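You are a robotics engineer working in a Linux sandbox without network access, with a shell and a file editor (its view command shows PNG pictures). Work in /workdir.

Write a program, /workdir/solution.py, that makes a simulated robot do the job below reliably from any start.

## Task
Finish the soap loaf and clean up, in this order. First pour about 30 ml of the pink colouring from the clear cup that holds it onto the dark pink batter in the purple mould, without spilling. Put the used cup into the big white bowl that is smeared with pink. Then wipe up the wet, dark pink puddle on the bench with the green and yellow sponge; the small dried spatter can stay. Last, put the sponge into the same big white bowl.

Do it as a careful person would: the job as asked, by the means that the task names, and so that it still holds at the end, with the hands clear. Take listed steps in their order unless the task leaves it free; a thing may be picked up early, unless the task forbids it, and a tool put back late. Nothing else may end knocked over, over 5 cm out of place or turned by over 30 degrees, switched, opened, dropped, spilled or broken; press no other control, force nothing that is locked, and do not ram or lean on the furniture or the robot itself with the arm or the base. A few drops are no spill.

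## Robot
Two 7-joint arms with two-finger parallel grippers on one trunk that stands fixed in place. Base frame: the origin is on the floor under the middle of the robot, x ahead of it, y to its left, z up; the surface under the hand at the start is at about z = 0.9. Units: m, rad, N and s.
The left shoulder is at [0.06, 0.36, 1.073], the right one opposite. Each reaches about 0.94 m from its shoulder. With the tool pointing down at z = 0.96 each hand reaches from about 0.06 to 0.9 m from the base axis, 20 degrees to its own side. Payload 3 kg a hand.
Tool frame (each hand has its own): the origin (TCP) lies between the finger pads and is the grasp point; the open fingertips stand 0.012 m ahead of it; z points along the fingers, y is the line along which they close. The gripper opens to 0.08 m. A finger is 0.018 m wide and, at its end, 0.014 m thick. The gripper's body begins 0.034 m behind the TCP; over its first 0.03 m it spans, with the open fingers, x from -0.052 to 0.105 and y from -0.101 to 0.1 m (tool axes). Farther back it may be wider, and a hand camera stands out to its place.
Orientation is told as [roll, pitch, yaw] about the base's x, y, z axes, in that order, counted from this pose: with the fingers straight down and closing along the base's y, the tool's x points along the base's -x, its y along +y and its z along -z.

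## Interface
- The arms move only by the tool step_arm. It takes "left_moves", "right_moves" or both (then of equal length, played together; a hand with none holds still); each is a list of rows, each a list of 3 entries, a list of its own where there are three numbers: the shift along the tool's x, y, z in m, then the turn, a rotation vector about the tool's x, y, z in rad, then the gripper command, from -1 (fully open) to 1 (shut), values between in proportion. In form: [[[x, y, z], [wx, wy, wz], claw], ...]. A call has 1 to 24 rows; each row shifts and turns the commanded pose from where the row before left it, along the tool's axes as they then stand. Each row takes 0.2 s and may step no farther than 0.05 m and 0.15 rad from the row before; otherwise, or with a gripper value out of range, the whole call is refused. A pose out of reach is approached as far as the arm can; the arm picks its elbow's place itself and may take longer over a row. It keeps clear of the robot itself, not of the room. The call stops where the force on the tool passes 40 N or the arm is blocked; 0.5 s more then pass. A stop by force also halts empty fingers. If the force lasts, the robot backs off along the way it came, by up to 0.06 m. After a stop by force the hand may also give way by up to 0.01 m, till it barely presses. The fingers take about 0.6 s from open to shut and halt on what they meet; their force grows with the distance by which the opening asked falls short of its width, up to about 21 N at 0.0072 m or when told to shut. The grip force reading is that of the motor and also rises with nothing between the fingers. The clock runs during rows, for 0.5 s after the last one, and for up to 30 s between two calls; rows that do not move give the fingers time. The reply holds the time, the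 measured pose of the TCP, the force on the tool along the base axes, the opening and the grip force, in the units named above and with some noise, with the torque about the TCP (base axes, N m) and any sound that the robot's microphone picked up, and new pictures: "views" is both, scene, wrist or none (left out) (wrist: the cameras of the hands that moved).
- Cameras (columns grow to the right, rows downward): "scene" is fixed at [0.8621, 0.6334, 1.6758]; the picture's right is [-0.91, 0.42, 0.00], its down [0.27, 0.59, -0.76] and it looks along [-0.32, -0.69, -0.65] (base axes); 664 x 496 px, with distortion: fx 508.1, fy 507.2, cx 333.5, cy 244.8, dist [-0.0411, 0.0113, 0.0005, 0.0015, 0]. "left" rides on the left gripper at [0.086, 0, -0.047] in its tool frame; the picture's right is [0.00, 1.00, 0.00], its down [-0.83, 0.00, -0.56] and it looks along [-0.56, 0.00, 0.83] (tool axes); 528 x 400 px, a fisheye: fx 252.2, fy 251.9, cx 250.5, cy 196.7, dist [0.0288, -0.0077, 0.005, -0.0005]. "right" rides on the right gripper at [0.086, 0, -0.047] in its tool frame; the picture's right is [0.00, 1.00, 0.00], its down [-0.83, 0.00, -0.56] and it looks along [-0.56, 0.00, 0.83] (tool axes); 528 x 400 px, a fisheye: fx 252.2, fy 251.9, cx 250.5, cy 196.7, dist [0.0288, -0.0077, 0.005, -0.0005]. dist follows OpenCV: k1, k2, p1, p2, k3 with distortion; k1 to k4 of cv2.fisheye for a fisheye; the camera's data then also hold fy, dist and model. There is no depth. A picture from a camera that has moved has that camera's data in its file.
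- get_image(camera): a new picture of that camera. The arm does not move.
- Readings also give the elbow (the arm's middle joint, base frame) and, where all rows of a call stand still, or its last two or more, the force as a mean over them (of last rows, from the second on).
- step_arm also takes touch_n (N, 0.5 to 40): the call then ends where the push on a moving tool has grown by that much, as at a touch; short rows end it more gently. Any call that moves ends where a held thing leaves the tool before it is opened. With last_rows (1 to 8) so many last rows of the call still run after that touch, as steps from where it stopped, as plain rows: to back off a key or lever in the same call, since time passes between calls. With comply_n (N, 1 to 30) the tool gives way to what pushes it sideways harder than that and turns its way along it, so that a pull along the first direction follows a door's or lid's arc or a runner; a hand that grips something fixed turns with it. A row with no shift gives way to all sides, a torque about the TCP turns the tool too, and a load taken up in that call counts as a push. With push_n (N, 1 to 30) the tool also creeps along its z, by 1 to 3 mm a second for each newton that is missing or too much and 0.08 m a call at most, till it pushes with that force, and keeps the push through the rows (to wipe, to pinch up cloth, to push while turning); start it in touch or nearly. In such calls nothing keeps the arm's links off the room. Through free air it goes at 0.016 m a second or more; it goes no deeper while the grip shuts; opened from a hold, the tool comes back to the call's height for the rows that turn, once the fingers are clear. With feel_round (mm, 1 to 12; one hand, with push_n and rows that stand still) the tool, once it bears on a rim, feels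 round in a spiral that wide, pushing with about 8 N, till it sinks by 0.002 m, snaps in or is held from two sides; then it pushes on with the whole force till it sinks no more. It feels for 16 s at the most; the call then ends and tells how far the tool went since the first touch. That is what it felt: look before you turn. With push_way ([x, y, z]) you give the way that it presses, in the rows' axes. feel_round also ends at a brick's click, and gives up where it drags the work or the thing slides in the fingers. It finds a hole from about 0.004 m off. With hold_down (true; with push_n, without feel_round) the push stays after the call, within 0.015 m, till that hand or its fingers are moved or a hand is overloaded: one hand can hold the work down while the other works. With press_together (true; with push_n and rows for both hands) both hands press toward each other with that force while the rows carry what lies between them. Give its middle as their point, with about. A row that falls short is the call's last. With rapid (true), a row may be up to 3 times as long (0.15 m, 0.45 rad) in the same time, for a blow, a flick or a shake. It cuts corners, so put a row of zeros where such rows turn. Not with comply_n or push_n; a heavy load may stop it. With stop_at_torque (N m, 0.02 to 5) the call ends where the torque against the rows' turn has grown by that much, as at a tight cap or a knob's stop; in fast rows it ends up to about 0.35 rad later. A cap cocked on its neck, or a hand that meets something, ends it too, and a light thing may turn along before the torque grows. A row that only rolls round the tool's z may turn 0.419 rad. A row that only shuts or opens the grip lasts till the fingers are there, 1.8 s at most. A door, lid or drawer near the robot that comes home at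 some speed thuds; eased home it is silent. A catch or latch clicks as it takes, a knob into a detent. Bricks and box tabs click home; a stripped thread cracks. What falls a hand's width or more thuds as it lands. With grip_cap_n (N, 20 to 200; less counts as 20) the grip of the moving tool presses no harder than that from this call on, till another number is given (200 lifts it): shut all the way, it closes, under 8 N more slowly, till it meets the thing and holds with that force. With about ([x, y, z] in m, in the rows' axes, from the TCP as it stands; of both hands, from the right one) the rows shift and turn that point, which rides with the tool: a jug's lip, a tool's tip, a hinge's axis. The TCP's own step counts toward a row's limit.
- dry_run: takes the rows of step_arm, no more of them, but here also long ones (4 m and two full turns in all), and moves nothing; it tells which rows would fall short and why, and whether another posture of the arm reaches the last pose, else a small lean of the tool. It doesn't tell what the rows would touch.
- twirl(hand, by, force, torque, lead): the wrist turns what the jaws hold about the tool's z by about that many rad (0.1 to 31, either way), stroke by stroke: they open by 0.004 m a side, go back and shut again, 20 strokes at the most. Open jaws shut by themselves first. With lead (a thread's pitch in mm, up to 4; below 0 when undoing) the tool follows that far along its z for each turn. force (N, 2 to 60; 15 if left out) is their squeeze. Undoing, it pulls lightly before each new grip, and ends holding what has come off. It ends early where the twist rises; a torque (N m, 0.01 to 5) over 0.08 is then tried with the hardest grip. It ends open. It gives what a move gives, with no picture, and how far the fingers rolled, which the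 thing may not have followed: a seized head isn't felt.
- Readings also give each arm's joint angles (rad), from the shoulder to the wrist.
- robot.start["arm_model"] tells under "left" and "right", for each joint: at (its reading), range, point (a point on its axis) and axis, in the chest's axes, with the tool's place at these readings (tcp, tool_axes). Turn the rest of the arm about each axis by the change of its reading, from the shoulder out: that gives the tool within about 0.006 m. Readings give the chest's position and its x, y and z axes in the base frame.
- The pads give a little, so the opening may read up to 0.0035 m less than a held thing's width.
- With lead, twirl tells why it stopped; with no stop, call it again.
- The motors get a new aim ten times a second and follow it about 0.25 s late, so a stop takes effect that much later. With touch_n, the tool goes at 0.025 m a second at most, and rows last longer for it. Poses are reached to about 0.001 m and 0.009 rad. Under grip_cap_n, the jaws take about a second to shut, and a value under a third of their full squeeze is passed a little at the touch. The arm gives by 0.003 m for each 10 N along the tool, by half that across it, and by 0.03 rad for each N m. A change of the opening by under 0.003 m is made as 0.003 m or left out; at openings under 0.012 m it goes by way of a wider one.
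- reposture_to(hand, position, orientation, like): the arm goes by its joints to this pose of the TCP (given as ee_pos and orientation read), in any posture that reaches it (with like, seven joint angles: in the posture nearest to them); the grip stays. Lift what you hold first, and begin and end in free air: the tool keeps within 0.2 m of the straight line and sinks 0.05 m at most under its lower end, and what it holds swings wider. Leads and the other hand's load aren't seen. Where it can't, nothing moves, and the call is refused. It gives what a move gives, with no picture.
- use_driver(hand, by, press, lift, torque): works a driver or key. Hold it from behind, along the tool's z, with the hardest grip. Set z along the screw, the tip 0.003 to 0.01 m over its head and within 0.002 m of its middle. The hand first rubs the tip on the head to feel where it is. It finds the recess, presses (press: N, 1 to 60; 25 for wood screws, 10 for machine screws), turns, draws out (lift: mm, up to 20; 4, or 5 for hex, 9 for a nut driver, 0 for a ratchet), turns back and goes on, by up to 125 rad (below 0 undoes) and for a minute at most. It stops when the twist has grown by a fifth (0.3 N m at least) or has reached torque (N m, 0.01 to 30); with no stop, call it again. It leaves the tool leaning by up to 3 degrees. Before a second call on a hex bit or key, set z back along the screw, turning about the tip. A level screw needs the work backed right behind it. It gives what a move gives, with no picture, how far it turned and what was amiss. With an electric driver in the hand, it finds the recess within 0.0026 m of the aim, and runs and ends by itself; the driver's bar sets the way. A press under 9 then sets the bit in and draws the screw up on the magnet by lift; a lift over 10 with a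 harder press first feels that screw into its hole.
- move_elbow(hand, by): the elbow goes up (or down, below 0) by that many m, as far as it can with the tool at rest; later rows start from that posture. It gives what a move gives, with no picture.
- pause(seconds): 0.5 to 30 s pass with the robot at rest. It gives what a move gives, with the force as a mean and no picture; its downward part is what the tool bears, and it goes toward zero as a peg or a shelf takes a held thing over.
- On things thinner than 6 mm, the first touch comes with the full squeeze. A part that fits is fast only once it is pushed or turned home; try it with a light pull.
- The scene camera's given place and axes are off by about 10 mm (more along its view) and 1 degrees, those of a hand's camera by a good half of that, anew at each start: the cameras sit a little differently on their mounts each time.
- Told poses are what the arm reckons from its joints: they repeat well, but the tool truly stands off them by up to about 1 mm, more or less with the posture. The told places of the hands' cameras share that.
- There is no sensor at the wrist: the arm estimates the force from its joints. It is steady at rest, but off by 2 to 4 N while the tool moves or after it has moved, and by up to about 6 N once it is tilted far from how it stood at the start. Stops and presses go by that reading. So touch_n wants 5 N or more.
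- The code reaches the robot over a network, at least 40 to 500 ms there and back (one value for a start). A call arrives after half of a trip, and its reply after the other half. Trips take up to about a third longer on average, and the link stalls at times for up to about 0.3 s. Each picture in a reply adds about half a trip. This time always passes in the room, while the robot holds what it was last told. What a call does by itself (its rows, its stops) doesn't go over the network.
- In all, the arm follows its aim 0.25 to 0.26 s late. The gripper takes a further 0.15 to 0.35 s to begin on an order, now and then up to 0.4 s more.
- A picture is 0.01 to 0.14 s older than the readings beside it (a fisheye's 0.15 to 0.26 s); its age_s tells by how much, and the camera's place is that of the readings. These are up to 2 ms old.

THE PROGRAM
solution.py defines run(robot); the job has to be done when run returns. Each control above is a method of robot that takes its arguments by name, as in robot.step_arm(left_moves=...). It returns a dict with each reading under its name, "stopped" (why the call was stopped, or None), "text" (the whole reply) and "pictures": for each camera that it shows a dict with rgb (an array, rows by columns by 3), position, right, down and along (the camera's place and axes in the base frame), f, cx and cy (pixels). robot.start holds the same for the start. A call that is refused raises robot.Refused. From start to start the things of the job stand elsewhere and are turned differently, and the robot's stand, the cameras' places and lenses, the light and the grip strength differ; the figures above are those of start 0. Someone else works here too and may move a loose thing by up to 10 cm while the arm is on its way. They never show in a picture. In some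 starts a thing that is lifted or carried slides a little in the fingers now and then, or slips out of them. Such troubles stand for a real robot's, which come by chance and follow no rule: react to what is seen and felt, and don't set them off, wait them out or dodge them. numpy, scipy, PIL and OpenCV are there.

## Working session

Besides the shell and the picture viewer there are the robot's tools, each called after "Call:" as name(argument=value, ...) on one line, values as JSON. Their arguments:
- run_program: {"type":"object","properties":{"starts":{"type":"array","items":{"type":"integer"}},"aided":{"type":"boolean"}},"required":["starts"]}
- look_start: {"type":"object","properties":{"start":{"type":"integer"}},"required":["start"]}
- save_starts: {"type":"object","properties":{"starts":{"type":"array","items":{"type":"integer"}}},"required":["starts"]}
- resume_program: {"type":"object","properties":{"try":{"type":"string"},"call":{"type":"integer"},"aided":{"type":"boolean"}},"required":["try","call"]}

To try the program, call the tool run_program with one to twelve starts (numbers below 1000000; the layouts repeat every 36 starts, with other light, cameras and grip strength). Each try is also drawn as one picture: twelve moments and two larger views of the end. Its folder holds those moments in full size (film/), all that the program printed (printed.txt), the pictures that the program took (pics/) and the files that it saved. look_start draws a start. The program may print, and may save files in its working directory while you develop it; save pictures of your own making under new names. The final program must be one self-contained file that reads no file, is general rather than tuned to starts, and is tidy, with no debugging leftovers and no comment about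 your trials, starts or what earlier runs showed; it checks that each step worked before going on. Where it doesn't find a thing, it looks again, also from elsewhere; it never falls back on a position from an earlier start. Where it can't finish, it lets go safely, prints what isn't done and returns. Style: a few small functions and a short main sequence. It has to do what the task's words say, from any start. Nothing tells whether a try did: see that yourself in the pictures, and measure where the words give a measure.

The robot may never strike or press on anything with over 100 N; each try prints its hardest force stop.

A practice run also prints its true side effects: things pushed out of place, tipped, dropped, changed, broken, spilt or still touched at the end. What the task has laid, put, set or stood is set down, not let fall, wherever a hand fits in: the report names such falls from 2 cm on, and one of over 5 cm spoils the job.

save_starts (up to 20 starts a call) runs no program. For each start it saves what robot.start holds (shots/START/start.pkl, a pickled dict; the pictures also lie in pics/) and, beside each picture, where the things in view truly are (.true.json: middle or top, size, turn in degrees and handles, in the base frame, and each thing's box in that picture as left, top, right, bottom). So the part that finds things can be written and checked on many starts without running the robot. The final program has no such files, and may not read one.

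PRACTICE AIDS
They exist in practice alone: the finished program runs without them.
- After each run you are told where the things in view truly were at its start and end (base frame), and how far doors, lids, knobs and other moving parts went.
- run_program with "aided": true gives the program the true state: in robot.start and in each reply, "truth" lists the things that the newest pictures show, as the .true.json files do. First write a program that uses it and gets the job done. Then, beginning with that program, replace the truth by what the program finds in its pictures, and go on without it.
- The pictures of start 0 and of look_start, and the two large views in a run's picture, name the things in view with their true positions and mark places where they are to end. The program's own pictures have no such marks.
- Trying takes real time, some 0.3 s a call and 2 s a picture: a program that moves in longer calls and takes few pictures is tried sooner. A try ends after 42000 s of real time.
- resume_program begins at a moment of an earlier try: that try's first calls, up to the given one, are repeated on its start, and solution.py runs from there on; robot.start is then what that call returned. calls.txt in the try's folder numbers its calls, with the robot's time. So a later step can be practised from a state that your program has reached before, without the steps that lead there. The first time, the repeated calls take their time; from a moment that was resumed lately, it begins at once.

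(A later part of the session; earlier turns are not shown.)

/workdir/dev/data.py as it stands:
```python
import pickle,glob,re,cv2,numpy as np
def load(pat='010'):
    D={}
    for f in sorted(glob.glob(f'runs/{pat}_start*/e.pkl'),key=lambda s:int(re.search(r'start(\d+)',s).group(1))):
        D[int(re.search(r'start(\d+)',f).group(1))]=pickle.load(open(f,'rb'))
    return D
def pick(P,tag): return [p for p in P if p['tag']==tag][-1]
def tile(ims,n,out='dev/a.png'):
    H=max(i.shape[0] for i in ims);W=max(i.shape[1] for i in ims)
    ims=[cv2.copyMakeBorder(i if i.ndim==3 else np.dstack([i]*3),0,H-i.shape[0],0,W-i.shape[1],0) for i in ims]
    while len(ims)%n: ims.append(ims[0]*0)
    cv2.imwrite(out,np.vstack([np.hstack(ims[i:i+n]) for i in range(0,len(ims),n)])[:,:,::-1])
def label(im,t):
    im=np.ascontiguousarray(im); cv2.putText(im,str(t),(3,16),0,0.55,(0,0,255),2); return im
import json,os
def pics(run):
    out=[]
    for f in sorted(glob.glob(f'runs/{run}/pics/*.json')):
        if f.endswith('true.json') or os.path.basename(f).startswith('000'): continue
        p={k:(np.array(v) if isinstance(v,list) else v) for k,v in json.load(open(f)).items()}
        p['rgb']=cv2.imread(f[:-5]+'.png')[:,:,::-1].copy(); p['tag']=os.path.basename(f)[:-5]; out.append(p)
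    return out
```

Call:
run_program(starts=[734868,301411,875113,423016,938099,814550,872865,769233,625333,34303,549359,915410])

```text
start 734868: the program ran to its end; ended at 306 s after 153 calls; force stops 0; side effects: none; picture: runs/013_start734868/film.png
truly, at the start (base frame, m): colour cup middle [0.619, -0.352, 0.939], turned -110.0 degrees; purple soap mould middle [0.892, -0.067, 0.943], turned -94.0 degrees; batter bowl middle [0.797, 0.139, 0.962], turned -96.0 degrees; sponge middle [0.327, 0.056, 0.916]; blender button middle [0.738, 0.295, 0.953], slid to -0.0 (shut 0.0, open 0.002); jar lid middle [0.714, -0.335, 0.983], turned -90.0 degrees; stick blender middle [0.699, 0.301, 0.925], turned 79.0 degrees; jar lid middle [0.725, -0.399, 1.009], turned -90.0 degrees; bottle cap middle [0.811, -0.305, 1.057], turned 0.0 degrees; jar lid middle [0.888, 0.25, 1.047], turned -120.0 degrees; brown measuring spoon middle [0.761, 0.25, 0.908], turned -154.0 degrees; steel measuring spoon middle [0.749, 0.262, 0.906], turned -167.0 degrees; gold mica jar middle [0.725, -0.399, 0.995], turned -90.0 degrees; jar lid middle [0.726, -0.398, 0.973], turned 80.0 degrees; infrared thermometer middle [0.66, 0.39, 0.916], turned -78.0 degrees; sugar jar middle [0.714, -0.335, 0.943], turned -90.0 degrees
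truly, at the end (base frame, m): colour cup middle [0.827, 0.119, 0.943], turned 97.0 degrees; purple soap mould middle [0.892, -0.067, 0.943], turned -94.0 degrees; batter bowl middle [0.804, 0.137, 0.962], turned -93.0 degrees; sponge middle [0.755, 0.116, 0.953]; jar lid middle [0.888, 0.25, 1.047], turned -120.0 degrees; blender shaft middle [0.97, 0.167, 1.06], turned 168.0 degrees; blender button middle [0.738, 0.295, 0.953], slid to -0.0 (shut 0.0, open 0.002); brown measuring spoon middle [0.761, 0.25, 0.908], turned -154.0 degrees; soy wax jar middle [0.888, 0.25, 0.976], turned -120.0 degrees; steel measuring spoon middle [0.749, 0.262, 0.906], turned -167.0 degrees; stick blender middle [0.699, 0.301, 0.925], turned 79.0 degrees; recipe note middle [1.0, 0.262, 1.101], its own corners [[0.962, 0.298, 1.1], [0.954, 0.237, 1.099], [1.038, 0.225, 1.1], [1.046, 0.287, 1.1]], 100% lying open; steel swirl stick middle [1.024, 0.137, 1.004], turned 97.0 degrees; jar lid middle [1.006, 0.278, 1.092], turned -120.0 degrees; brown spatula middle [1.035, 0.149, 1.015], turned 104.0 degrees; whisk middle [1.01, 0.147, 1.019], turned 96.0 degrees
truly, parts that move: blender button slides from 0 (shut) to 2 (open) mm: -0 at the start, -0 to -0 on the way, -0 at the end; mister head slides from 0 (shut) to 7 (open) mm: -0 at the start, -0 to -0 on the way, -0 at the end; scoop release wire turns from 0 (shut) to 2 (open) degrees: -0 at the start, -0 to -0 on the way, -0 at the end; pump head slides from 0 (shut) to 7 (open) mm: -0 at the start, -0 to -0 on the way, -0 at the end; thermometer button slides from 0 (shut) to 2 (open) mm: -0 at the start, -0 to -0 on the way, -0 at the end
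Poured 31.1 ml of 73.5 ml.
Done.

start 301411: the program ran to its end; ended at 54 s after 36 calls; force stops 0; side effects: sponge was laid on the spill, not wiped over it; picture: runs/013_start301411/film.png
truly, at the start (base frame, m): colour cup middle [0.545, -0.282, 0.939], turned 25.0 degrees; purple soap mould middle [0.842, -0.017, 0.943], turned -94.0 degrees; batter bowl middle [0.747, 0.189, 0.962], turned -96.0 degrees; sponge middle [0.28, 0.045, 0.916]; bottle cap middle [0.761, -0.255, 1.057], turned 0.0 degrees; jar lid middle [0.664, -0.285, 0.983], turned -90.0 degrees; jar lid middle [0.675, -0.349, 1.009], turned -90.0 degrees; blender button middle [0.688, 0.345, 0.953], slid to -0.0 (shut 0.0, open 0.002); stick blender middle [0.649, 0.351, 0.925], turned 79.0 degrees; gold mica jar middle [0.675, -0.349, 0.995], turned -90.0 degrees; brown measuring spoon middle [0.711, 0.3, 0.908], turned -154.0 degrees; steel measuring spoon middle [0.699, 0.312, 0.906], turned -167.0 degrees; jar lid middle [0.838, 0.3, 1.047], turned -120.0 degrees; jar lid middle [0.676, -0.348, 0.973], turned 80.0 degrees; jar lid middle [0.731, -0.363, 0.993], turned -88.0 degrees; bottle cap middle [0.691, -0.519, 1.093], turned -60.0 degrees
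truly, at the end (base frame, m): colour cup middle [0.545, -0.282, 0.939], turned 25.0 degrees; purple soap mould middle [0.842, -0.017, 0.943], turned -94.0 degrees; batter bowl middle [0.747, 0.189, 0.962], turned -96.0 degrees; sponge middle [0.28, 0.045, 0.916]; bottle cap middle [0.761, -0.255, 1.057], turned 0.0 degrees; batter jug middle [0.365, 0.67, 0.98], turned -70.0 degrees; mister head middle [0.823, -0.246, 1.006], slid to -0.0 (shut 0.0, open 0.007); batter scoop middle [0.728, -0.149, 0.914], turned -1.0 degrees; jar lid middle [0.664, -0.285, 0.983], turned -90.0 degrees; lotion base bottle middle [0.761, -0.255, 0.981], turned 0.0 degrees; wooden mould box middle [0.842, -0.017, 0.938], turned -94.0 degrees; pink ball tool middle [0.683, -0.176, 0.917], turned 2.0 degrees; bottle cap middle [0.903, -0.235, 1.036], turned -98.0 degrees; pump head middle [0.907, -0.183, 1.007], slid to -0.0 (shut 0.0, open 0.007); scoop release wire middle [0.798, -0.131, 0.918], turned to -0.0 degrees (shut 0.0, open 2.0); red cloth middle [0.756, -0.146, 0.906], its own corners [[0.621, -0.087, 0.902], [0.633, -0.067, 0.902], [0.866, -0.105, 0.947], [0.874, -0.075, 0.902]], 48% lying open
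truly, parts that move: blender button slides from 0 (shut) to 2 (open) mm: -0 at the start, -0 to -0 on the way, -0 at the end; mister head slides from 0 (shut) to 7 (open) mm: -0 at the start, -0 to -0 on the way, -0 at the end; pump head slides from 0 (shut) to 7 (open) mm: -0 at the start, -0 to -0 on the way, -0 at the end; scoop release wire turns from 0 (shut) to 2 (open) degrees: -0 at the start, -0 to -0 on the way, -0 at the end
pour_colouring: the right arm did not arrive: out of reach
pour_colouring: the right arm did not arrive: out of reach
pour_colouring: the right arm did not arrive: out of reach
pour_colouring: the right arm did not arrive: out of reach
Not done: pour_colouring, put_cup_away, wipe_puddle, put_sponge_away

start 875113: the program ran to its end; ended at 296 s after 155 calls; force stops 0; side effects: none; picture: runs/013_start875113/film.png
truly, at the start (base frame, m): colour cup middle [0.341, -0.247, 0.939], turned -176.0 degrees; purple soap mould middle [0.792, -0.117, 0.943], turned -94.0 degrees; batter bowl middle [0.697, 0.089, 0.962], turned -96.0 degrees; sponge middle [0.213, 0.149, 0.916]; bottle cap middle [0.711, -0.355, 1.057], turned 0.0 degrees; jar lid middle [0.625, -0.449, 1.009], turned -90.0 degrees; jar lid middle [0.614, -0.385, 0.983], turned -90.0 degrees; gold mica jar middle [0.625, -0.449, 0.995], turned -90.0 degrees; jar lid middle [0.791, -0.437, 1.06], turned -90.0 degrees; jar lid middle [0.626, -0.448, 0.973], turned 80.0 degrees; jar lid middle [0.681, -0.463, 0.993], turned -88.0 degrees; lotion base bottle middle [0.711, -0.355, 0.981], turned 0.0 degrees; mister head middle [0.773, -0.346, 1.006], slid to -0.0 (shut 0.0, open 0.007); copper mica jar middle [0.791, -0.437, 1.043], turned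 -90.0 degrees; bottle cap middle [0.641, -0.619, 1.093], turned -60.0 degrees; bottle cap middle [0.818, -0.495, 1.096], turned -102.0 degrees
truly, at the end (base frame, m): colour cup middle [0.719, 0.07, 0.943], turned 32.0 degrees; purple soap mould middle [0.792, -0.117, 0.943], turned -94.0 degrees; batter bowl middle [0.697, 0.089, 0.962], turned -96.0 degrees; sponge middle [0.651, 0.07, 0.952]; jar lid middle [0.788, 0.2, 1.047], turned -120.0 degrees; blender shaft middle [0.87, 0.117, 1.06], turned 168.0 degrees; blender button middle [0.638, 0.245, 0.953], slid to -0.0 (shut 0.0, open 0.002); brown measuring spoon middle [0.661, 0.2, 0.908], turned -154.0 degrees; soy wax jar middle [0.788, 0.2, 0.976], turned -120.0 degrees; steel measuring spoon middle [0.649, 0.212, 0.906], turned -167.0 degrees; stick blender middle [0.599, 0.252, 0.925], turned 79.0 degrees; recipe note middle [0.9, 0.212, 1.101], its own corners [[0.862, 0.248, 1.1], [0.854, 0.187, 1.099], [0.938, 0.175, 1.1], [0.946, 0.237, 1.1]], 100% lying open; steel swirl stick middle [0.924, 0.087, 1.004], turned 97.0 degrees; jar lid middle [0.906, 0.228, 1.092], turned -120.0 degrees; brown spatula middle [0.935, 0.099, 1.015], turned 104.0 degrees; whisk middle [0.91, 0.097, 1.019], turned 96.0 degrees
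truly, parts that move: mister head slides from 0 (shut) to 7 (open) mm: -0 at the start, -0 to -0 on the way, -0 at the end; scoop release wire turns from 0 (shut) to 2 (open) degrees: -0 at the start, -0 to -0 on the way, -0 at the end; pump head slides from 0 (shut) to 7 (open) mm: -0 at the start, -0 to -0 on the way, -0 at the end; blender button slides from 0 (shut) to 2 (open) mm: -0 at the start, -0 to -0 on the way, -0 at the end; thermometer button slides from 0 (shut) to 2 (open) mm: -0 at the start, -0 to -0 on the way, -0 at the end; chrysanthemum lid lever turns from 0 (shut) to 85 (open) degrees: -0 at the start, -0 to -0 on the way, -0 at the end
Poured 31.8 ml of 72.2 ml.
Done.

start 423016: the program ran to its end; ended at 293 s after 149 calls; force stops 0; side effects: none; picture: runs/013_start423016/film.png
truly, at the start (base frame, m): colour cup middle [0.377, -0.317, 0.939], turned -124.0 degrees; purple soap mould middle [0.793, -0.117, 0.943], turned -94.0 degrees; batter bowl middle [0.697, 0.089, 0.962], turned -96.0 degrees; sponge middle [0.243, 0.025, 0.916]; bottle cap middle [0.711, -0.355, 1.057], turned 0.0 degrees; jar lid middle [0.614, -0.385, 0.983], turned -90.0 degrees; jar lid middle [0.625, -0.449, 1.009], turned -90.0 degrees; gold mica jar middle [0.625, -0.449, 0.995], turned -90.0 degrees; jar lid middle [0.626, -0.448, 0.973], turned 80.0 degrees; jar lid middle [0.788, 0.2, 1.047], turned -120.0 degrees; sugar jar middle [0.614, -0.385, 0.943], turned -90.0 degrees; blender button middle [0.638, 0.245, 0.953], slid to -0.0 (shut 0.0, open 0.002); jar lid middle [0.681, -0.463, 0.993], turned -88.0 degrees; lotion base bottle middle [0.711, -0.355, 0.981], turned 0.0 degrees; bottle cap middle [0.641, -0.619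, 1.093], turned -60.0 degrees; stick blender middle [0.599, 0.252, 0.925], turned 79.0 degrees
truly, at the end (base frame, m): colour cup middle [0.717, 0.069, 0.943], turned 82.0 degrees; purple soap mould middle [0.792, -0.116, 0.943], turned -94.0 degrees; batter bowl middle [0.697, 0.089, 0.962], turned -96.0 degrees; sponge middle [0.65, 0.07, 0.952]; jar lid middle [0.788, 0.2, 1.047], turned -120.0 degrees; blender shaft middle [0.87, 0.118, 1.06], turned 168.0 degrees; blender button middle [0.638, 0.245, 0.953], slid to -0.0 (shut 0.0, open 0.002); brown measuring spoon middle [0.661, 0.2, 0.908], turned -154.0 degrees; soy wax jar middle [0.788, 0.2, 0.976], turned -120.0 degrees; steel measuring spoon middle [0.649, 0.212, 0.906], turned -167.0 degrees; stick blender middle [0.599, 0.252, 0.925], turned 79.0 degrees; recipe note middle [0.9, 0.212, 1.101], its own corners [[0.862, 0.249, 1.1], [0.854, 0.187, 1.099], [0.938, 0.175, 1.1], [0.946, 0.237, 1.1]], 100% lying open; steel swirl stick middle [0.924, 0.087, 1.004], turned 97.0 degrees; jar lid middle [0.906, 0.228, 1.092], turned -120.0 degrees; brown spatula middle [0.935, 0.099, 1.015], turned 104.0 degrees; whisk middle [0.91, 0.097, 1.019], turned 96.0 degrees
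truly, parts that move: blender button slides from 0 (shut) to 2 (open) mm: -0 at the start, -0 to -0 on the way, -0 at the end; thermometer button slides from 0 (shut) to 2 (open) mm: -0 at the start, -0 to -0 on the way, -0 at the end; scoop release wire turns from 0 (shut) to 2 (open) degrees: -0 at the start, -0 to -0 on the way, -0 at the end; mister head slides from 0 (shut) to 7 (open) mm: -0 at the start, -0 to -0 on the way, -0 at the end; pump head slides from 0 (shut) to 7 (open) mm: -0 at the start, -0 to -0 on the way, -0 at the end
Poured 32.1 ml of 73.1 ml.
Done.

start 938099: the program ran to its end; ended at 188 s after 108 calls; force stops 0; side effects: sponge was laid on the spill, not wiped over it; picture: runs/013_start938099/film.png
truly, at the start (base frame, m): colour cup middle [0.426, -0.236, 0.939], turned 1.0 degrees; purple soap mould middle [0.892, -0.117, 0.943], turned -94.0 degrees; batter bowl middle [0.797, 0.089, 0.962], turned -96.0 degrees; sponge middle [0.342, -0.114, 0.916]; jar lid middle [0.714, -0.385, 0.983], turned -90.0 degrees; jar lid middle [0.725, -0.449, 1.009], turned -90.0 degrees; bottle cap middle [0.811, -0.355, 1.057], turned 0.0 degrees; gold mica jar middle [0.725, -0.449, 0.995], turned -90.0 degrees; jar lid middle [0.726, -0.448, 0.973], turned 80.0 degrees; sugar jar middle [0.714, -0.385, 0.943], turned -90.0 degrees
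truly, at the end (base frame, m): colour cup middle [0.815, 0.072, 0.943], turned -155.0 degrees; purple soap mould middle [0.892, -0.117, 0.943], turned -94.0 degrees; batter bowl middle [0.797, 0.089, 0.962], turned -96.0 degrees; sponge middle [0.342, -0.114, 0.916]; jar lid middle [0.888, 0.2, 1.047], turned -120.0 degrees; blender shaft middle [0.97, 0.117, 1.06], turned 168.0 degrees; soy wax jar middle [0.888, 0.2, 0.976], turned -120.0 degrees; steel swirl stick middle [1.024, 0.087, 1.004], turned 97.0 degrees; recipe note middle [1.0, 0.212, 1.101], its own corners [[0.962, 0.248, 1.1], [0.954, 0.187, 1.099], [1.038, 0.175, 1.1], [1.046, 0.237, 1.1]], 100% lying open; blender button middle [0.738, 0.245, 0.953], slid to -0.0 (shut 0.0, open 0.002); brown measuring spoon middle [0.761, 0.2, 0.908], turned -154.0 degrees; brown spatula middle [1.035, 0.099, 1.015], turned 104.0 degrees; whisk middle [1.01, 0.097, 1.019], turned 96.0 degrees; jar lid middle [1.006, 0.228, 1.092], turned -120.0 degrees; steel measuring spoon middle [0.749, 0.212, 0.906], turned -167.0 degrees; clear pitcher middle [1.022, 0.067, 0.985], turned -52.0 degrees
truly, parts that move: scoop release wire turns from 0 (shut) to 2 (open) degrees: -0 at the start, -0 to -0 on the way, -0 at the end; pump head slides from 0 (shut) to 7 (open) mm: -0 at the start, -0 to -0 on the way, -0 at the end; mister head slides from 0 (shut) to 7 (open) mm: -0 at the start, -0 to -0 on the way, -0 at the end; blender button slides from 0 (shut) to 2 (open) mm: -0 at the start, -0 to -0 on the way, -0 at the end; thermometer button slides from 0 (shut) to 2 (open) mm: -0 at the start, -0 to -0 on the way, -0 at the end
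The cup has slid in the fingers.
Poured 32.3 ml of 71.9 ml.
put_cup_away: the left arm did not arrive: out of reach
letting go: the left arm did not arrive: out of reach
letting go: the left arm did not arrive: out of reach
put_cup_away: the left arm did not arrive: out of reach
letting go: the left arm did not arrive: out of reach
letting go: the left arm did not arrive: out of reach
put_cup_away: the left arm did not arrive: out of reach
letting go: the left arm did not arrive: out of reach
letting go: the left arm did not arrive: out of reach
put_cup_away: the left arm did not arrive: out of reach
letting go: the left arm did not arrive: out of reach
letting go: the left arm did not arrive: out of reach
Not done: put_cup_away, wipe_puddle, put_sponge_away

start 814550: the program ran to its end; ended at 197 s after 119 calls; force stops 0; side effects: sponge was laid on the spill, not wiped over it; picture: runs/013_start814550/film.png
truly, at the start (base frame, m): colour cup middle [0.357, -0.262, 0.939], turned -17.0 degrees; purple soap mould middle [0.843, -0.117, 0.943], turned -94.0 degrees; batter bowl middle [0.747, 0.089, 0.962], turned -96.0 degrees; sponge middle [0.325, -0.123, 0.916]; jar lid middle [0.664, -0.385, 0.983], turned -90.0 degrees; jar lid middle [0.675, -0.449, 1.009], turned -90.0 degrees; bottle cap middle [0.761, -0.355, 1.057], turned 0.0 degrees; gold mica jar middle [0.675, -0.449, 0.995], turned -90.0 degrees; blender button middle [0.688, 0.245, 0.953], slid to -0.0 (shut 0.0, open 0.002); jar lid middle [0.676, -0.448, 0.973], turned 80.0 degrees; stick blender middle [0.649, 0.252, 0.925], turned 79.0 degrees; sugar jar middle [0.664, -0.385, 0.943], turned -90.0 degrees; jar lid middle [0.838, 0.2, 1.047], turned -120.0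 degrees; brown measuring spoon middle [0.711, 0.2, 0.908], turned -154.0 degrees; steel measuring spoon middle [0.699, 0.212, 0.906], turned -167.0 degrees
truly, at the end (base frame, m): colour cup middle [0.469, 0.053, 0.939], turned 174.0 degrees; purple soap mould middle [0.842, -0.117, 0.943], turned -94.0 degrees; batter bowl middle [0.747, 0.089, 0.962], turned -96.0 degrees; sponge middle [0.325, -0.123, 0.916]; jar lid middle [0.838, 0.2, 1.047], turned -120.0 degrees; blender shaft middle [0.92, 0.118, 1.06], turned 168.0 degrees; black spatula middle [0.32, -0.598, 0.905], turned -90.0 degrees; blender button middle [0.688, 0.245, 0.953], slid to -0.0 (shut 0.0, open 0.002); jar lid middle [0.675, -0.449, 1.009], turned -90.0 degrees; brown measuring spoon middle [0.711, 0.2, 0.908], turned -154.0 degrees; bottle cap middle [0.691, -0.619, 1.093], turned -60.0 degrees; stick blender middle [0.649, 0.252, 0.925], turned 79.0 degrees; steel measuring spoon middle [0.699, 0.212, 0.906], turned -167.0 degrees; recipe note middle [0.95, 0.212, 1.101], its own corners [[0.912, 0.249, 1.1], [0.904, 0.187, 1.099], [0.988, 0.175, 1.1], [0.996, 0.237, 1.1]], 100% lying open; soy wax jar middle [0.838, 0.2, 0.976], turned -120.0 degrees; jar lid middle [0.664, -0.385, 0.983], turned -90.0 degrees
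truly, parts that move: blender button slides from 0 (shut) to 2 (open) mm: -0 at the start, -0 to -0 on the way, -0 at the end; scoop release wire turns from 0 (shut) to 2 (open) degrees: -0 at the start, -0 to -0 on the way, -0 at the end; mister head slides from 0 (shut) to 7 (open) mm: -0 at the start, -0 to -0 on the way, -0 at the end; pump head slides from 0 (shut) to 7 (open) mm: -0 at the start, -0 to -0 on the way, -0 at the end; thermometer button slides from 0 (shut) to 2 (open) mm: -0 at the start, -0 to -0 on the way, -0 at the end
Poured 32.2 ml of 73.5 ml.
put_cup_away: the bowl was not found
put_cup_away: the bowl was not found
put_cup_away: the bowl was not found
put_cup_away: the bowl was not found
Not done: put_cup_away, wipe_puddle, put_sponge_away

start 872865: the program ran to its end; ended at 272 s after 150 calls; force stops 0; side effects: none; picture: runs/013_start872865/film.png
truly, at the start (base frame, m): colour cup middle [0.415, -0.286, 0.939], turned 155.0 degrees; purple soap mould middle [0.842, -0.017, 0.943], turned -94.0 degrees; batter bowl middle [0.747, 0.189, 0.962], turned -96.0 degrees; sponge middle [0.437, 0.284, 0.916]; blender button middle [0.688, 0.345, 0.953], slid to -0.0 (shut 0.0, open 0.002); stick blender middle [0.649, 0.351, 0.925], turned 79.0 degrees; jar lid middle [0.838, 0.3, 1.047], turned -120.0 degrees; steel measuring spoon middle [0.699, 0.312, 0.906], turned -167.0 degrees; infrared thermometer middle [0.61, 0.44, 0.916], turned -78.0 degrees; brown measuring spoon middle [0.711, 0.3, 0.908], turned -154.0 degrees; small mixing cup middle [0.728, 0.413, 0.928], turned -90.0 degrees; jar lid middle [0.664, -0.285, 0.983], turned -90.0 degrees; jar lid middle [0.675, -0.349, 1.009], turned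 -90.0 degrees; bottle cap middle [0.761, -0.255, 1.057], turned 0.0 degrees; frother stand middle [0.704, 0.472, 0.951], turned -70.0 degrees; gold mica jar middle [0.675, -0.349, 0.995], turned -90.0 degrees
truly, at the end (base frame, m): colour cup middle [0.769, 0.167, 0.943], turned 1.0 degrees; purple soap mould middle [0.842, -0.017, 0.943], turned -94.0 degrees; batter bowl middle [0.747, 0.189, 0.962], turned -96.0 degrees; sponge middle [0.701, 0.171, 0.952]; jar lid middle [0.838, 0.3, 1.047], turned -120.0 degrees; blender shaft middle [0.92, 0.217, 1.06], turned 168.0 degrees; blender button middle [0.688, 0.345, 0.953], slid to -0.0 (shut 0.0, open 0.002); brown measuring spoon middle [0.711, 0.3, 0.908], turned -154.0 degrees; soy wax jar middle [0.838, 0.3, 0.976], turned -120.0 degrees; steel measuring spoon middle [0.699, 0.312, 0.906], turned -167.0 degrees; stick blender middle [0.649, 0.351, 0.925], turned 79.0 degrees; recipe note middle [0.95, 0.312, 1.101], its own corners [[0.912, 0.348, 1.1], [0.904, 0.287, 1.099], [0.988, 0.275, 1.1], [0.996, 0.337, 1.1]], 100% lying open; steel swirl stick middle [0.974, 0.187, 1.004], turned 97.0 degrees; jar lid middle [0.956, 0.328, 1.092], turned -120.0 degrees; brown spatula middle [0.985, 0.199, 1.015], turned 104.0 degrees; whisk middle [0.96, 0.197, 1.019], turned 96.0 degrees
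truly, parts that move: blender button slides from 0 (shut) to 2 (open) mm: -0 at the start, -0 to -0 on the way, -0 at the end; mister head slides from 0 (shut) to 7 (open) mm: -0 at the start, -0 to -0 on the way, -0 at the end; scoop release wire turns from 0 (shut) to 2 (open) degrees: -0 at the start, -0 to -0 on the way, -0 at the end; pump head slides from 0 (shut) to 7 (open) mm: -0 at the start, -0 to -0 on the way, -0 at the end; thermometer button slides from 0 (shut) to 2 (open) mm: -0 at the start, -0 to -0 on the way, -0 at the end
Poured 29.1 ml of 73.3 ml.
Done.

start 769233: the program ran to its end; ended at 298 s after 152 calls; force stops 0; side effects: none; picture: runs/013_start769233/film.png
truly, at the start (base frame, m): colour cup middle [0.426, 0.073, 0.939], turned 90.0 degrees; purple soap mould middle [0.842, -0.067, 0.943], turned -94.0 degrees; batter bowl middle [0.747, 0.139, 0.962], turned -96.0 degrees; sponge middle [0.454, 0.181, 0.916]; blender button middle [0.688, 0.295, 0.953], slid to -0.0 (shut 0.0, open 0.002); bottle cap middle [0.761, -0.305, 1.057], turned 0.0 degrees; stick blender middle [0.649, 0.301, 0.925], turned 79.0 degrees; thermometer button middle [0.659, 0.376, 0.932], slid to -0.0 (shut 0.0, open 0.002); jar lid middle [0.664, -0.335, 0.983], turned -90.0 degrees; infrared thermometer middle [0.61, 0.39, 0.916], turned -78.0 degrees
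truly, at the end (base frame, m): colour cup middle [0.777, 0.116, 0.943], turned -61.0 degrees; purple soap mould middle [0.842, -0.067, 0.943], turned -94.0 degrees; batter bowl middle [0.754, 0.138, 0.962], turned -94.0 degrees; sponge middle [0.707, 0.121, 0.952]; jar lid middle [0.838, 0.25, 1.047], turned -120.0 degrees; blender shaft middle [0.92, 0.167, 1.06], turned 168.0 degrees; blender button middle [0.688, 0.295, 0.953], slid to -0.0 (shut 0.0, open 0.002); brown measuring spoon middle [0.711, 0.25, 0.908], turned -154.0 degrees; soy wax jar middle [0.838, 0.25, 0.976], turned -120.0 degrees; steel measuring spoon middle [0.699, 0.262, 0.906], turned -167.0 degrees; stick blender middle [0.649, 0.301, 0.925], turned 79.0 degrees; recipe note middle [0.95, 0.262, 1.101], its own corners [[0.912, 0.298, 1.1], [0.904, 0.237, 1.099], [0.988, 0.225, 1.1], [0.996, 0.287, 1.1]], 100% lying open; steel swirl stick middle [0.974, 0.137, 1.004], turned 97.0 degrees; jar lid middle [0.956, 0.278, 1.092], turned -120.0 degrees; brown spatula middle [0.985, 0.149, 1.015], turned 104.0 degrees; whisk middle [0.96, 0.147, 1.019], turned 96.0 degrees
truly, parts that move: blender button slides from 0 (shut) to 2 (open) mm: -0 at the start, -0 to -0 on the way, -0 at the end; thermometer button slides from 0 (shut) to 2 (open) mm: -0 at the start, -0 to -0 on the way, -0 at the end; mister head slides from 0 (shut) to 7 (open) mm: -0 at the start, -0 to -0 on the way, -0 at the end; scoop release wire turns from 0 (shut) to 2 (open) degrees: -0 at the start, -0 to -0 on the way, -0 at the end; pump head slides from 0 (shut) to 7 (open) mm: -0 at the start, -0 to -0 on the way, -0 at the end
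The cup has slid in the fingers.
Poured 30.5 ml of 72.3 ml.
Done.

start 625333: the program ran to its end; ended at 264 s after 150 calls; force stops 0; side effects: none; picture: runs/013_start625333/film.png
truly, at the start (base frame, m): colour cup middle [0.46, -0.374, 0.939], turned 16.0 degrees; purple soap mould middle [0.843, -0.117, 0.943], turned -94.0 degrees; batter bowl middle [0.747, 0.089, 0.962], turned -96.0 degrees; sponge middle [0.321, 0.011, 0.916]; jar lid middle [0.664, -0.385, 0.983], turned -90.0 degrees; jar lid middle [0.675, -0.449, 1.009], turned -90.0 degrees; gold mica jar middle [0.675, -0.449, 0.995], turned -90.0 degrees; bottle cap middle [0.761, -0.355, 1.057], turned 0.0 degrees; jar lid middle [0.676, -0.448, 0.973], turned 80.0 degrees; sugar jar middle [0.664, -0.385, 0.943], turned -90.0 degrees; bottle cap middle [0.691, -0.619, 1.093], turned -60.0 degrees; jar lid middle [0.677, -0.517, 0.973], turned -125.0 degrees; jar lid middle [0.731, -0.463, 0.993], turned -88.0 degrees; umber oxide jar middle [0.676, -0.448, 0.938], turned 80.0 degrees; jar lid middle [0.73, -0.407, 0.951], turned -162.0 degrees; lotion base bottle middle [0.761, -0.355, 0.981], turned 0.0 degrees
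truly, at the end (base frame, m): colour cup middle [0.768, 0.07, 0.943], turned -140.0 degrees; purple soap mould middle [0.843, -0.116, 0.943], turned -94.0 degrees; batter bowl middle [0.747, 0.089, 0.962], turned -96.0 degrees; sponge middle [0.7, 0.072, 0.952]; jar lid middle [0.838, 0.2, 1.047], turned -120.0 degrees; blender shaft middle [0.92, 0.118, 1.06], turned 168.0 degrees; blender button middle [0.688, 0.245, 0.953], slid to -0.0 (shut 0.0, open 0.002); brown measuring spoon middle [0.711, 0.2, 0.908], turned -154.0 degrees; soy wax jar middle [0.838, 0.2, 0.976], turned -120.0 degrees; steel measuring spoon middle [0.699, 0.212, 0.906], turned -167.0 degrees; stick blender middle [0.649, 0.252, 0.925], turned 79.0 degrees; recipe note middle [0.95, 0.212, 1.101], its own corners [[0.912, 0.249, 1.1], [0.904, 0.187, 1.099], [0.988, 0.175, 1.1], [0.996, 0.237, 1.1]], 100% lying open; steel swirl stick middle [0.974, 0.087, 1.004], turned 97.0 degrees; jar lid middle [0.956, 0.228, 1.092], turned -120.0 degrees; brown spatula middle [0.985, 0.099, 1.015], turned 104.0 degrees; whisk middle [0.96, 0.097, 1.019], turned 96.0 degrees
truly, parts that move: scoop release wire turns from 0 (shut) to 2 (open) degrees: -0 at the start, -0 to -0 on the way, -0 at the end; mister head slides from 0 (shut) to 7 (open) mm: -0 at the start, -0 to -0 on the way, -0 at the end; pump head slides from 0 (shut) to 7 (open) mm: -0 at the start, -0 to -0 on the way, -0 at the end; blender button slides from 0 (shut) to 2 (open) mm: -0 at the start, -0 to -0 on the way, -0 at the end; thermometer button slides from 0 (shut) to 2 (open) mm: -0 at the start, -0 to -0 on the way, -0 at the end
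Poured 30.0 ml of 72.7 ml.
Done.

start 34303: the program ran to its end; ended at 285 s after 149 calls; force stops 0; side effects: none; picture: runs/013_start34303/film.png
truly, at the start (base frame, m): colour cup middle [0.54, -0.24, 0.939], turned 104.0 degrees; purple soap mould middle [0.892, -0.017, 0.943], turned -94.0 degrees; batter bowl middle [0.797, 0.189, 0.962], turned -96.0 degrees; sponge middle [0.493, 0.126, 0.916]; bottle cap middle [0.811, -0.255, 1.057], turned 0.0 degrees; jar lid middle [0.714, -0.285, 0.983], turned -90.0 degrees; jar lid middle [0.725, -0.349, 1.009], turned -90.0 degrees; gold mica jar middle [0.725, -0.349, 0.995], turned -90.0 degrees; blender button middle [0.738, 0.345, 0.953], slid to -0.0 (shut 0.0, open 0.002); jar lid middle [0.726, -0.348, 0.973], turned 80.0 degrees; stick blender middle [0.699, 0.351, 0.925], turned 79.0 degrees; sugar jar middle [0.714, -0.285, 0.943], turned -90.0 degrees; lotion base bottle middle [0.811, -0.255, 0.981], turned 0.0 degrees; jar lid middle [0.781, -0.363, 0.993], turned -88.0 degrees
truly, at the end (base frame, m): colour cup middle [0.815, 0.172, 0.943], turned -51.0 degrees; purple soap mould middle [0.892, -0.017, 0.943], turned -94.0 degrees; batter bowl middle [0.796, 0.188, 0.962], turned -96.0 degrees; sponge middle [0.749, 0.166, 0.952]; jar lid middle [0.888, 0.3, 1.047], turned -120.0 degrees; blender shaft middle [0.97, 0.217, 1.06], turned 168.0 degrees; blender button middle [0.738, 0.345, 0.953], slid to -0.0 (shut 0.0, open 0.002); brown measuring spoon middle [0.761, 0.3, 0.908], turned -154.0 degrees; steel measuring spoon middle [0.749, 0.312, 0.906], turned -167.0 degrees; soy wax jar middle [0.888, 0.3, 0.976], turned -120.0 degrees; stick blender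 middle [0.699, 0.351, 0.925], turned 79.0 degrees; recipe note middle [1.0, 0.312, 1.101], its own corners [[0.962, 0.348, 1.1], [0.954, 0.287, 1.099], [1.038, 0.275, 1.1], [1.046, 0.337, 1.1]], 100% lying open; steel swirl stick middle [1.024, 0.187, 1.004], turned 97.0 degrees; jar lid middle [1.006, 0.328, 1.092], turned -120.0 degrees; brown spatula middle [1.035, 0.199, 1.015], turned 104.0 degrees; wooden mould box middle [0.892, -0.017, 0.938], turned -94.0 degrees
truly, parts that move: blender button slides from 0 (shut) to 2 (open) mm: -0 at the start, -0 to -0 on the way, -0 at the end; mister head slides from 0 (shut) to 7 (open) mm: -0 at the start, -0 to -0 on the way, -0 at the end; scoop release wire turns from 0 (shut) to 2 (open) degrees: -0 at the start, -0 to -0 on the way, -0 at the end; pump head slides from 0 (shut) to 7 (open) mm: -0 at the start, -0 to -0 on the way, -0 at the end; thermometer button slides from 0 (shut) to 2 (open) mm: -0 at the start, -0 to -0 on the way, -0 at the end
Poured 30.3 ml of 72.0 ml.
Done.

start 549359: the program ran to its end; ended at 347 s after 165 calls; force stops 0; side effects: none; picture: runs/013_start549359/film.png
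truly, at the start (base frame, m): colour cup middle [0.395, -0.215, 0.939], turned -130.0 degrees; purple soap mould middle [0.793, -0.117, 0.943], turned -94.0 degrees; batter bowl middle [0.697, 0.089, 0.962], turned -96.0 degrees; sponge middle [0.314, 0.114, 0.916]; bottle cap middle [0.711, -0.355, 1.057], turned 0.0 degrees; jar lid middle [0.614, -0.385, 0.983], turned -90.0 degrees; jar lid middle [0.625, -0.449, 1.009], turned -90.0 degrees; jar lid middle [0.788, 0.2, 1.047], turned -120.0 degrees; gold mica jar middle [0.625, -0.449, 0.995], turned -90.0 degrees; blender button middle [0.638, 0.245, 0.953], slid to -0.0 (shut 0.0, open 0.002); jar lid middle [0.626, -0.448, 0.973], turned 80.0 degrees; jar lid middle [0.681, -0.463, 0.993], turned -88.0 degrees; bottle cap middle [0.641, -0.619, 1.093], turned -60.0 degrees; sugar jar middle [0.614, -0.385, 0.943], turned -90.0 degrees; stick blender middle [0.599, 0.252, 0.925], turned 79.0 degrees; lotion base bottle middle [0.711, -0.355, 0.981], turned 0.0 degrees
truly, at the end (base frame, m): colour cup middle [0.718, 0.071, 0.943], turned 69.0 degrees; purple soap mould middle [0.792, -0.116, 0.943], turned -94.0 degrees; batter bowl middle [0.697, 0.089, 0.962], turned -96.0 degrees; sponge middle [0.651, 0.07, 0.952]; jar lid middle [0.788, 0.2, 1.047], turned -120.0 degrees; blender shaft middle [0.87, 0.118, 1.06], turned 168.0 degrees; blender button middle [0.638, 0.245, 0.953], slid to -0.0 (shut 0.0, open 0.002); brown measuring spoon middle [0.661, 0.2, 0.908], turned -154.0 degrees; soy wax jar middle [0.788, 0.2, 0.976], turned -120.0 degrees; steel measuring spoon middle [0.649, 0.212, 0.906], turned -167.0 degrees; stick blender middle [0.599, 0.252, 0.925], turned 79.0 degrees; recipe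 note middle [0.9, 0.212, 1.101], its own corners [[0.862, 0.249, 1.1], [0.854, 0.187, 1.099], [0.938, 0.175, 1.1], [0.946, 0.237, 1.1]], 100% lying open; steel swirl stick middle [0.924, 0.087, 1.004], turned 97.0 degrees; jar lid middle [0.906, 0.228, 1.092], turned -120.0 degrees; brown spatula middle [0.935, 0.099, 1.015], turned 104.0 degrees; whisk middle [0.91, 0.097, 1.019], turned 96.0 degrees
truly, parts that move: blender button slides from 0 (shut) to 2 (open) mm: -0 at the start, -0 to -0 on the way, -0 at the end; scoop release wire turns from 0 (shut) to 2 (open) degrees: -0 at the start, -0 to -0 on the way, -0 at the end; mister head slides from 0 (shut) to 7 (open) mm: -0 at the start, -0 to -0 on the way, -0 at the end; pump head slides from 0 (shut) to 7 (open) mm: -0 at the start, -0 to -0 on the way, -0 at the end; thermometer button slides from 0 (shut) to 2 (open) mm: -0 at the start, -0 to -0 on the way, -0 at the end
Poured 30.4 ml of 73.7 ml.
wipe_puddle: the left arm did not arrive: stopped in row 4 (left hand): the held thing left the tool; the commanded pose is now the measured one
Done.

start 915410: the program ran to its end; ended at 326 s after 169 calls; force stops 0; side effects: none; picture: runs/013_start915410/film.png
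truly, at the start (base frame, m): colour cup middle [0.5, 0.011, 0.939], turned 113.0 degrees; purple soap mould middle [0.843, -0.117, 0.943], turned -94.0 degrees; batter bowl middle [0.747, 0.089, 0.962], turned -96.0 degrees; sponge middle [0.281, 0.02, 0.916]; bottle cap middle [0.761, -0.355, 1.057], turned 0.0 degrees; jar lid middle [0.664, -0.385, 0.983], turned -90.0 degrees; jar lid middle [0.675, -0.449, 1.009], turned -90.0 degrees; gold mica jar middle [0.675, -0.449, 0.995], turned -90.0 degrees; jar lid middle [0.676, -0.448, 0.973], turned 80.0 degrees; sugar jar middle [0.664, -0.385, 0.943], turned -90.0 degrees; lotion base bottle middle [0.761, -0.355, 0.981], turned 0.0 degrees; jar lid middle [0.731, -0.463, 0.993], turned -88.0 degrees; batter scoop middle [0.728, -0.249, 0.914], turned -1.0 degrees; mister head middle [0.823, -0.346, 1.006], slid to -0.0 (shut 0.0, open 0.007); jar lid middle [0.73, -0.407, 0.951], turned -162.0 degrees; blender button middle [0.688, 0.245, 0.953], slid to -0.0 (shut 0.0, open 0.002)
truly, at the end (base frame, m): colour cup middle [0.778, 0.074, 0.943], turned -38.0 degrees; purple soap mould middle [0.842, -0.116, 0.943], turned -94.0 degrees; batter bowl middle [0.754, 0.089, 0.962], turned -93.0 degrees; sponge middle [0.706, 0.072, 0.953]; jar lid middle [0.838, 0.2, 1.047], turned -120.0 degrees; blender shaft middle [0.92, 0.117, 1.06], turned 168.0 degrees; blender button middle [0.688, 0.245, 0.953], slid to -0.0 (shut 0.0, open 0.002); brown measuring spoon middle [0.711, 0.2, 0.908], turned -154.0 degrees; soy wax jar middle [0.838, 0.2, 0.976], turned -120.0 degrees; steel measuring spoon middle [0.699, 0.212, 0.906], turned -167.0 degrees; stick blender middle [0.649, 0.252, 0.925], turned 79.0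 degrees; recipe note middle [0.95, 0.212, 1.101], its own corners [[0.912, 0.249, 1.1], [0.904, 0.187, 1.099], [0.988, 0.175, 1.1], [0.996, 0.237, 1.1]], 100% lying open; steel swirl stick middle [0.974, 0.087, 1.004], turned 97.0 degrees; jar lid middle [0.956, 0.228, 1.092], turned -120.0 degrees; brown spatula middle [0.985, 0.099, 1.015], turned 104.0 degrees; whisk middle [0.96, 0.097, 1.019], turned 96.0 degrees
truly, parts that move: mister head slides from 0 (shut) to 7 (open) mm: -0 at the start, -0 to -0 on the way, -0 at the end; blender button slides from 0 (shut) to 2 (open) mm: -0 at the start, -0 to -0 on the way, -0 at the end; scoop release wire turns from 0 (shut) to 2 (open) degrees: -0 at the start, -0 to -0 on the way, -0 at the end; thermometer button slides from 0 (shut) to 2 (open) mm: -0 at the start, -0 to -0 on the way, -0 at the end; pump head slides from 0 (shut) to 7 (open) mm: -0 at the start, -0 to -0 on the way, -0 at the end
The cup has slid in the fingers.
The cup has slid in the fingers.
Poured 39.5 ml of 72.8 ml.
put_cup_away: the bowl was not found
Done.
```

```bash
cd /workdir; cat runs/013_start301411/calls.txt | tr '\n' ';'; echo; tail -22 runs/013_start938099/calls.txt | tr '\n' ';'; ls runs/013_start301411/pics runs/013_start301411/film; python - <<'EOF'
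import sys; sys.path.insert(0,'dev')
from data import *
for p in pics('013_start301411'): print(p['tag'],p['position'],p['right'],p['along'])
import os
ims=[]
for r in '013_start301411','013_start938099':
    fs=sorted(glob.glob(f'runs/{r}/film/*.png')); print(fs)
EOF
```

```text
1 2.9 s step_arm;2 4.6 s step_arm;3 5.8 s pause;4 6.1 s get_image;5 8.1 s step_arm;6 9.3 s pause;7 9.6 s get_image;8 12.1 s step_arm;9 14.0 s step_arm;10 14.9 s step_arm;11 17.1 s step_arm;12 18.3 s pause;13 18.5 s get_image;14 20.6 s step_arm;15 21.8 s pause;16 22.1 s get_image;17 25.2 s step_arm;18 27.2 s step_arm;19 28.1 s step_arm;20 30.4 s step_arm;21 31.7 s pause;22 31.9 s get_image;23 34.6 s step_arm;24 35.8 s pause;25 36.1 s get_image;26 39.2 s step_arm;27 41.1 s step_arm;28 42.1 s step_arm;29 44.2 s step_arm;30 45.5 s pause;31 45.7 s get_image;32 48.3 s step_arm;33 49.6 s pause;34 49.8 s get_image;35 52.2 s step_arm;36 54.1 s step_arm;
87 159.4 s step_arm;88 161.7 s step_arm;89 163.3 s step_arm;90 165.2 s step_arm;91 166.1 s step_arm;92 167.9 s step_arm;93 168.9 s step_arm;94 169.8 s step_arm;95 171.6 s step_arm;96 172.5 s step_arm;97 174.3 s step_arm;98 175.2 s step_arm;99 176.0 s step_arm;100 177.9 s step_arm;101 178.9 s step_arm;102 180.8 s step_arm;103 181.6 s step_arm;104 182.5 s step_arm;105 184.3 s step_arm;106 185.2 s step_arm;107 187.0 s step_arm;108 187.9 s step_arm;runs/013_start301411/film:
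00_0s.png
01_6s.png
02_12s.png
03_18s.png
04_25s.png
05_30s.png
06_30s.png
07_36s.png
08_41s.png
09_48s.png
10_54s.png
11_54s.png

runs/013_start301411/pics:
000_left.json
000_left.png
000_right.json
000_right.png
000_scene.json
000_scene.png
005_right.json
005_right.png
008_right.json
008_right.png
016_right.json
016_right.png
019_right.json
019_right.png
027_right.json
027_right.png
031_right.json
031_right.png
038_right.json
038_right.png
042_right.json
042_right.png
005_right [ 0.5353 -0.0813  1.3172] [-0.0014  1.      0.0011] [ 0.5621  0.0017 -0.8271]
008_right [ 0.5958 -0.2013  1.3174] [-2.e-03  1.e+00  9.e-04] [ 0.5624  0.0019 -0.827 ]
016_right [ 0.5362 -0.0809  1.3179] [-1.9e-03  1.0e+00  8.0e-04] [ 0.5621  0.0017 -0.8271]
019_right [ 0.5959 -0.2001  1.3175] [-0.0019  1.      0.0011] [ 0.5621  0.0019 -0.8271]
027_right [ 0.5362 -0.0798  1.3175] [-0.0016  1.      0.0013] [ 0.5623  0.0019 -0.8269]
031_right [ 0.5949 -0.1997  1.3174] [-1.6e-03  1.0e+00  9.0e-04] [ 0.5622  0.0016 -0.827 ]
038_right [ 0.5366 -0.0802  1.3172] [-0.0016  1.      0.0011] [ 0.5623  0.0018 -0.8269]
042_right [ 0.5955 -0.1997  1.3172] [-0.0014  1.      0.001 ] [ 0.5622  0.0016 -0.827 ]
['runs/013_start301411/film/00_0s.png', 'runs/013_start301411/film/01_6s.png', 'runs/013_start301411/film/02_12s.png', 'runs/013_start301411/film/03_18s.png', 'runs/013_start301411/film/04_25s.png', 'runs/013_start301411/film/05_30s.png', 'runs/013_start301411/film/06_30s.png', 'runs/013_start301411/film/07_36s.png', 'runs/013_start301411/film/08_41s.png', 'runs/013_start301411/film/09_48s.png', 'runs/013_start301411/film/10_54s.png', 'runs/013_start301411/film/11_54s.png']
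['runs/013_start938099/film/00_0s.png', 'runs/013_start938099/film/01_17s.png', 'runs/013_start938099/film/02_35s.png', 'runs/013_start938099/film/03_47s.png', 'runs/013_start938099/film/04_61s.png', 'runs/013_start938099/film/05_82s.png', 'runs/013_start938099/film/06_94s.png', 'runs/013_start938099/film/07_115s.png', 'runs/013_start938099/film/08_128s.png', 'runs/013_start938099/film/09_144s.png', 'runs/013_start938099/film/10_172s.png', 'runs/013_start938099/film/11_188s.png']
```

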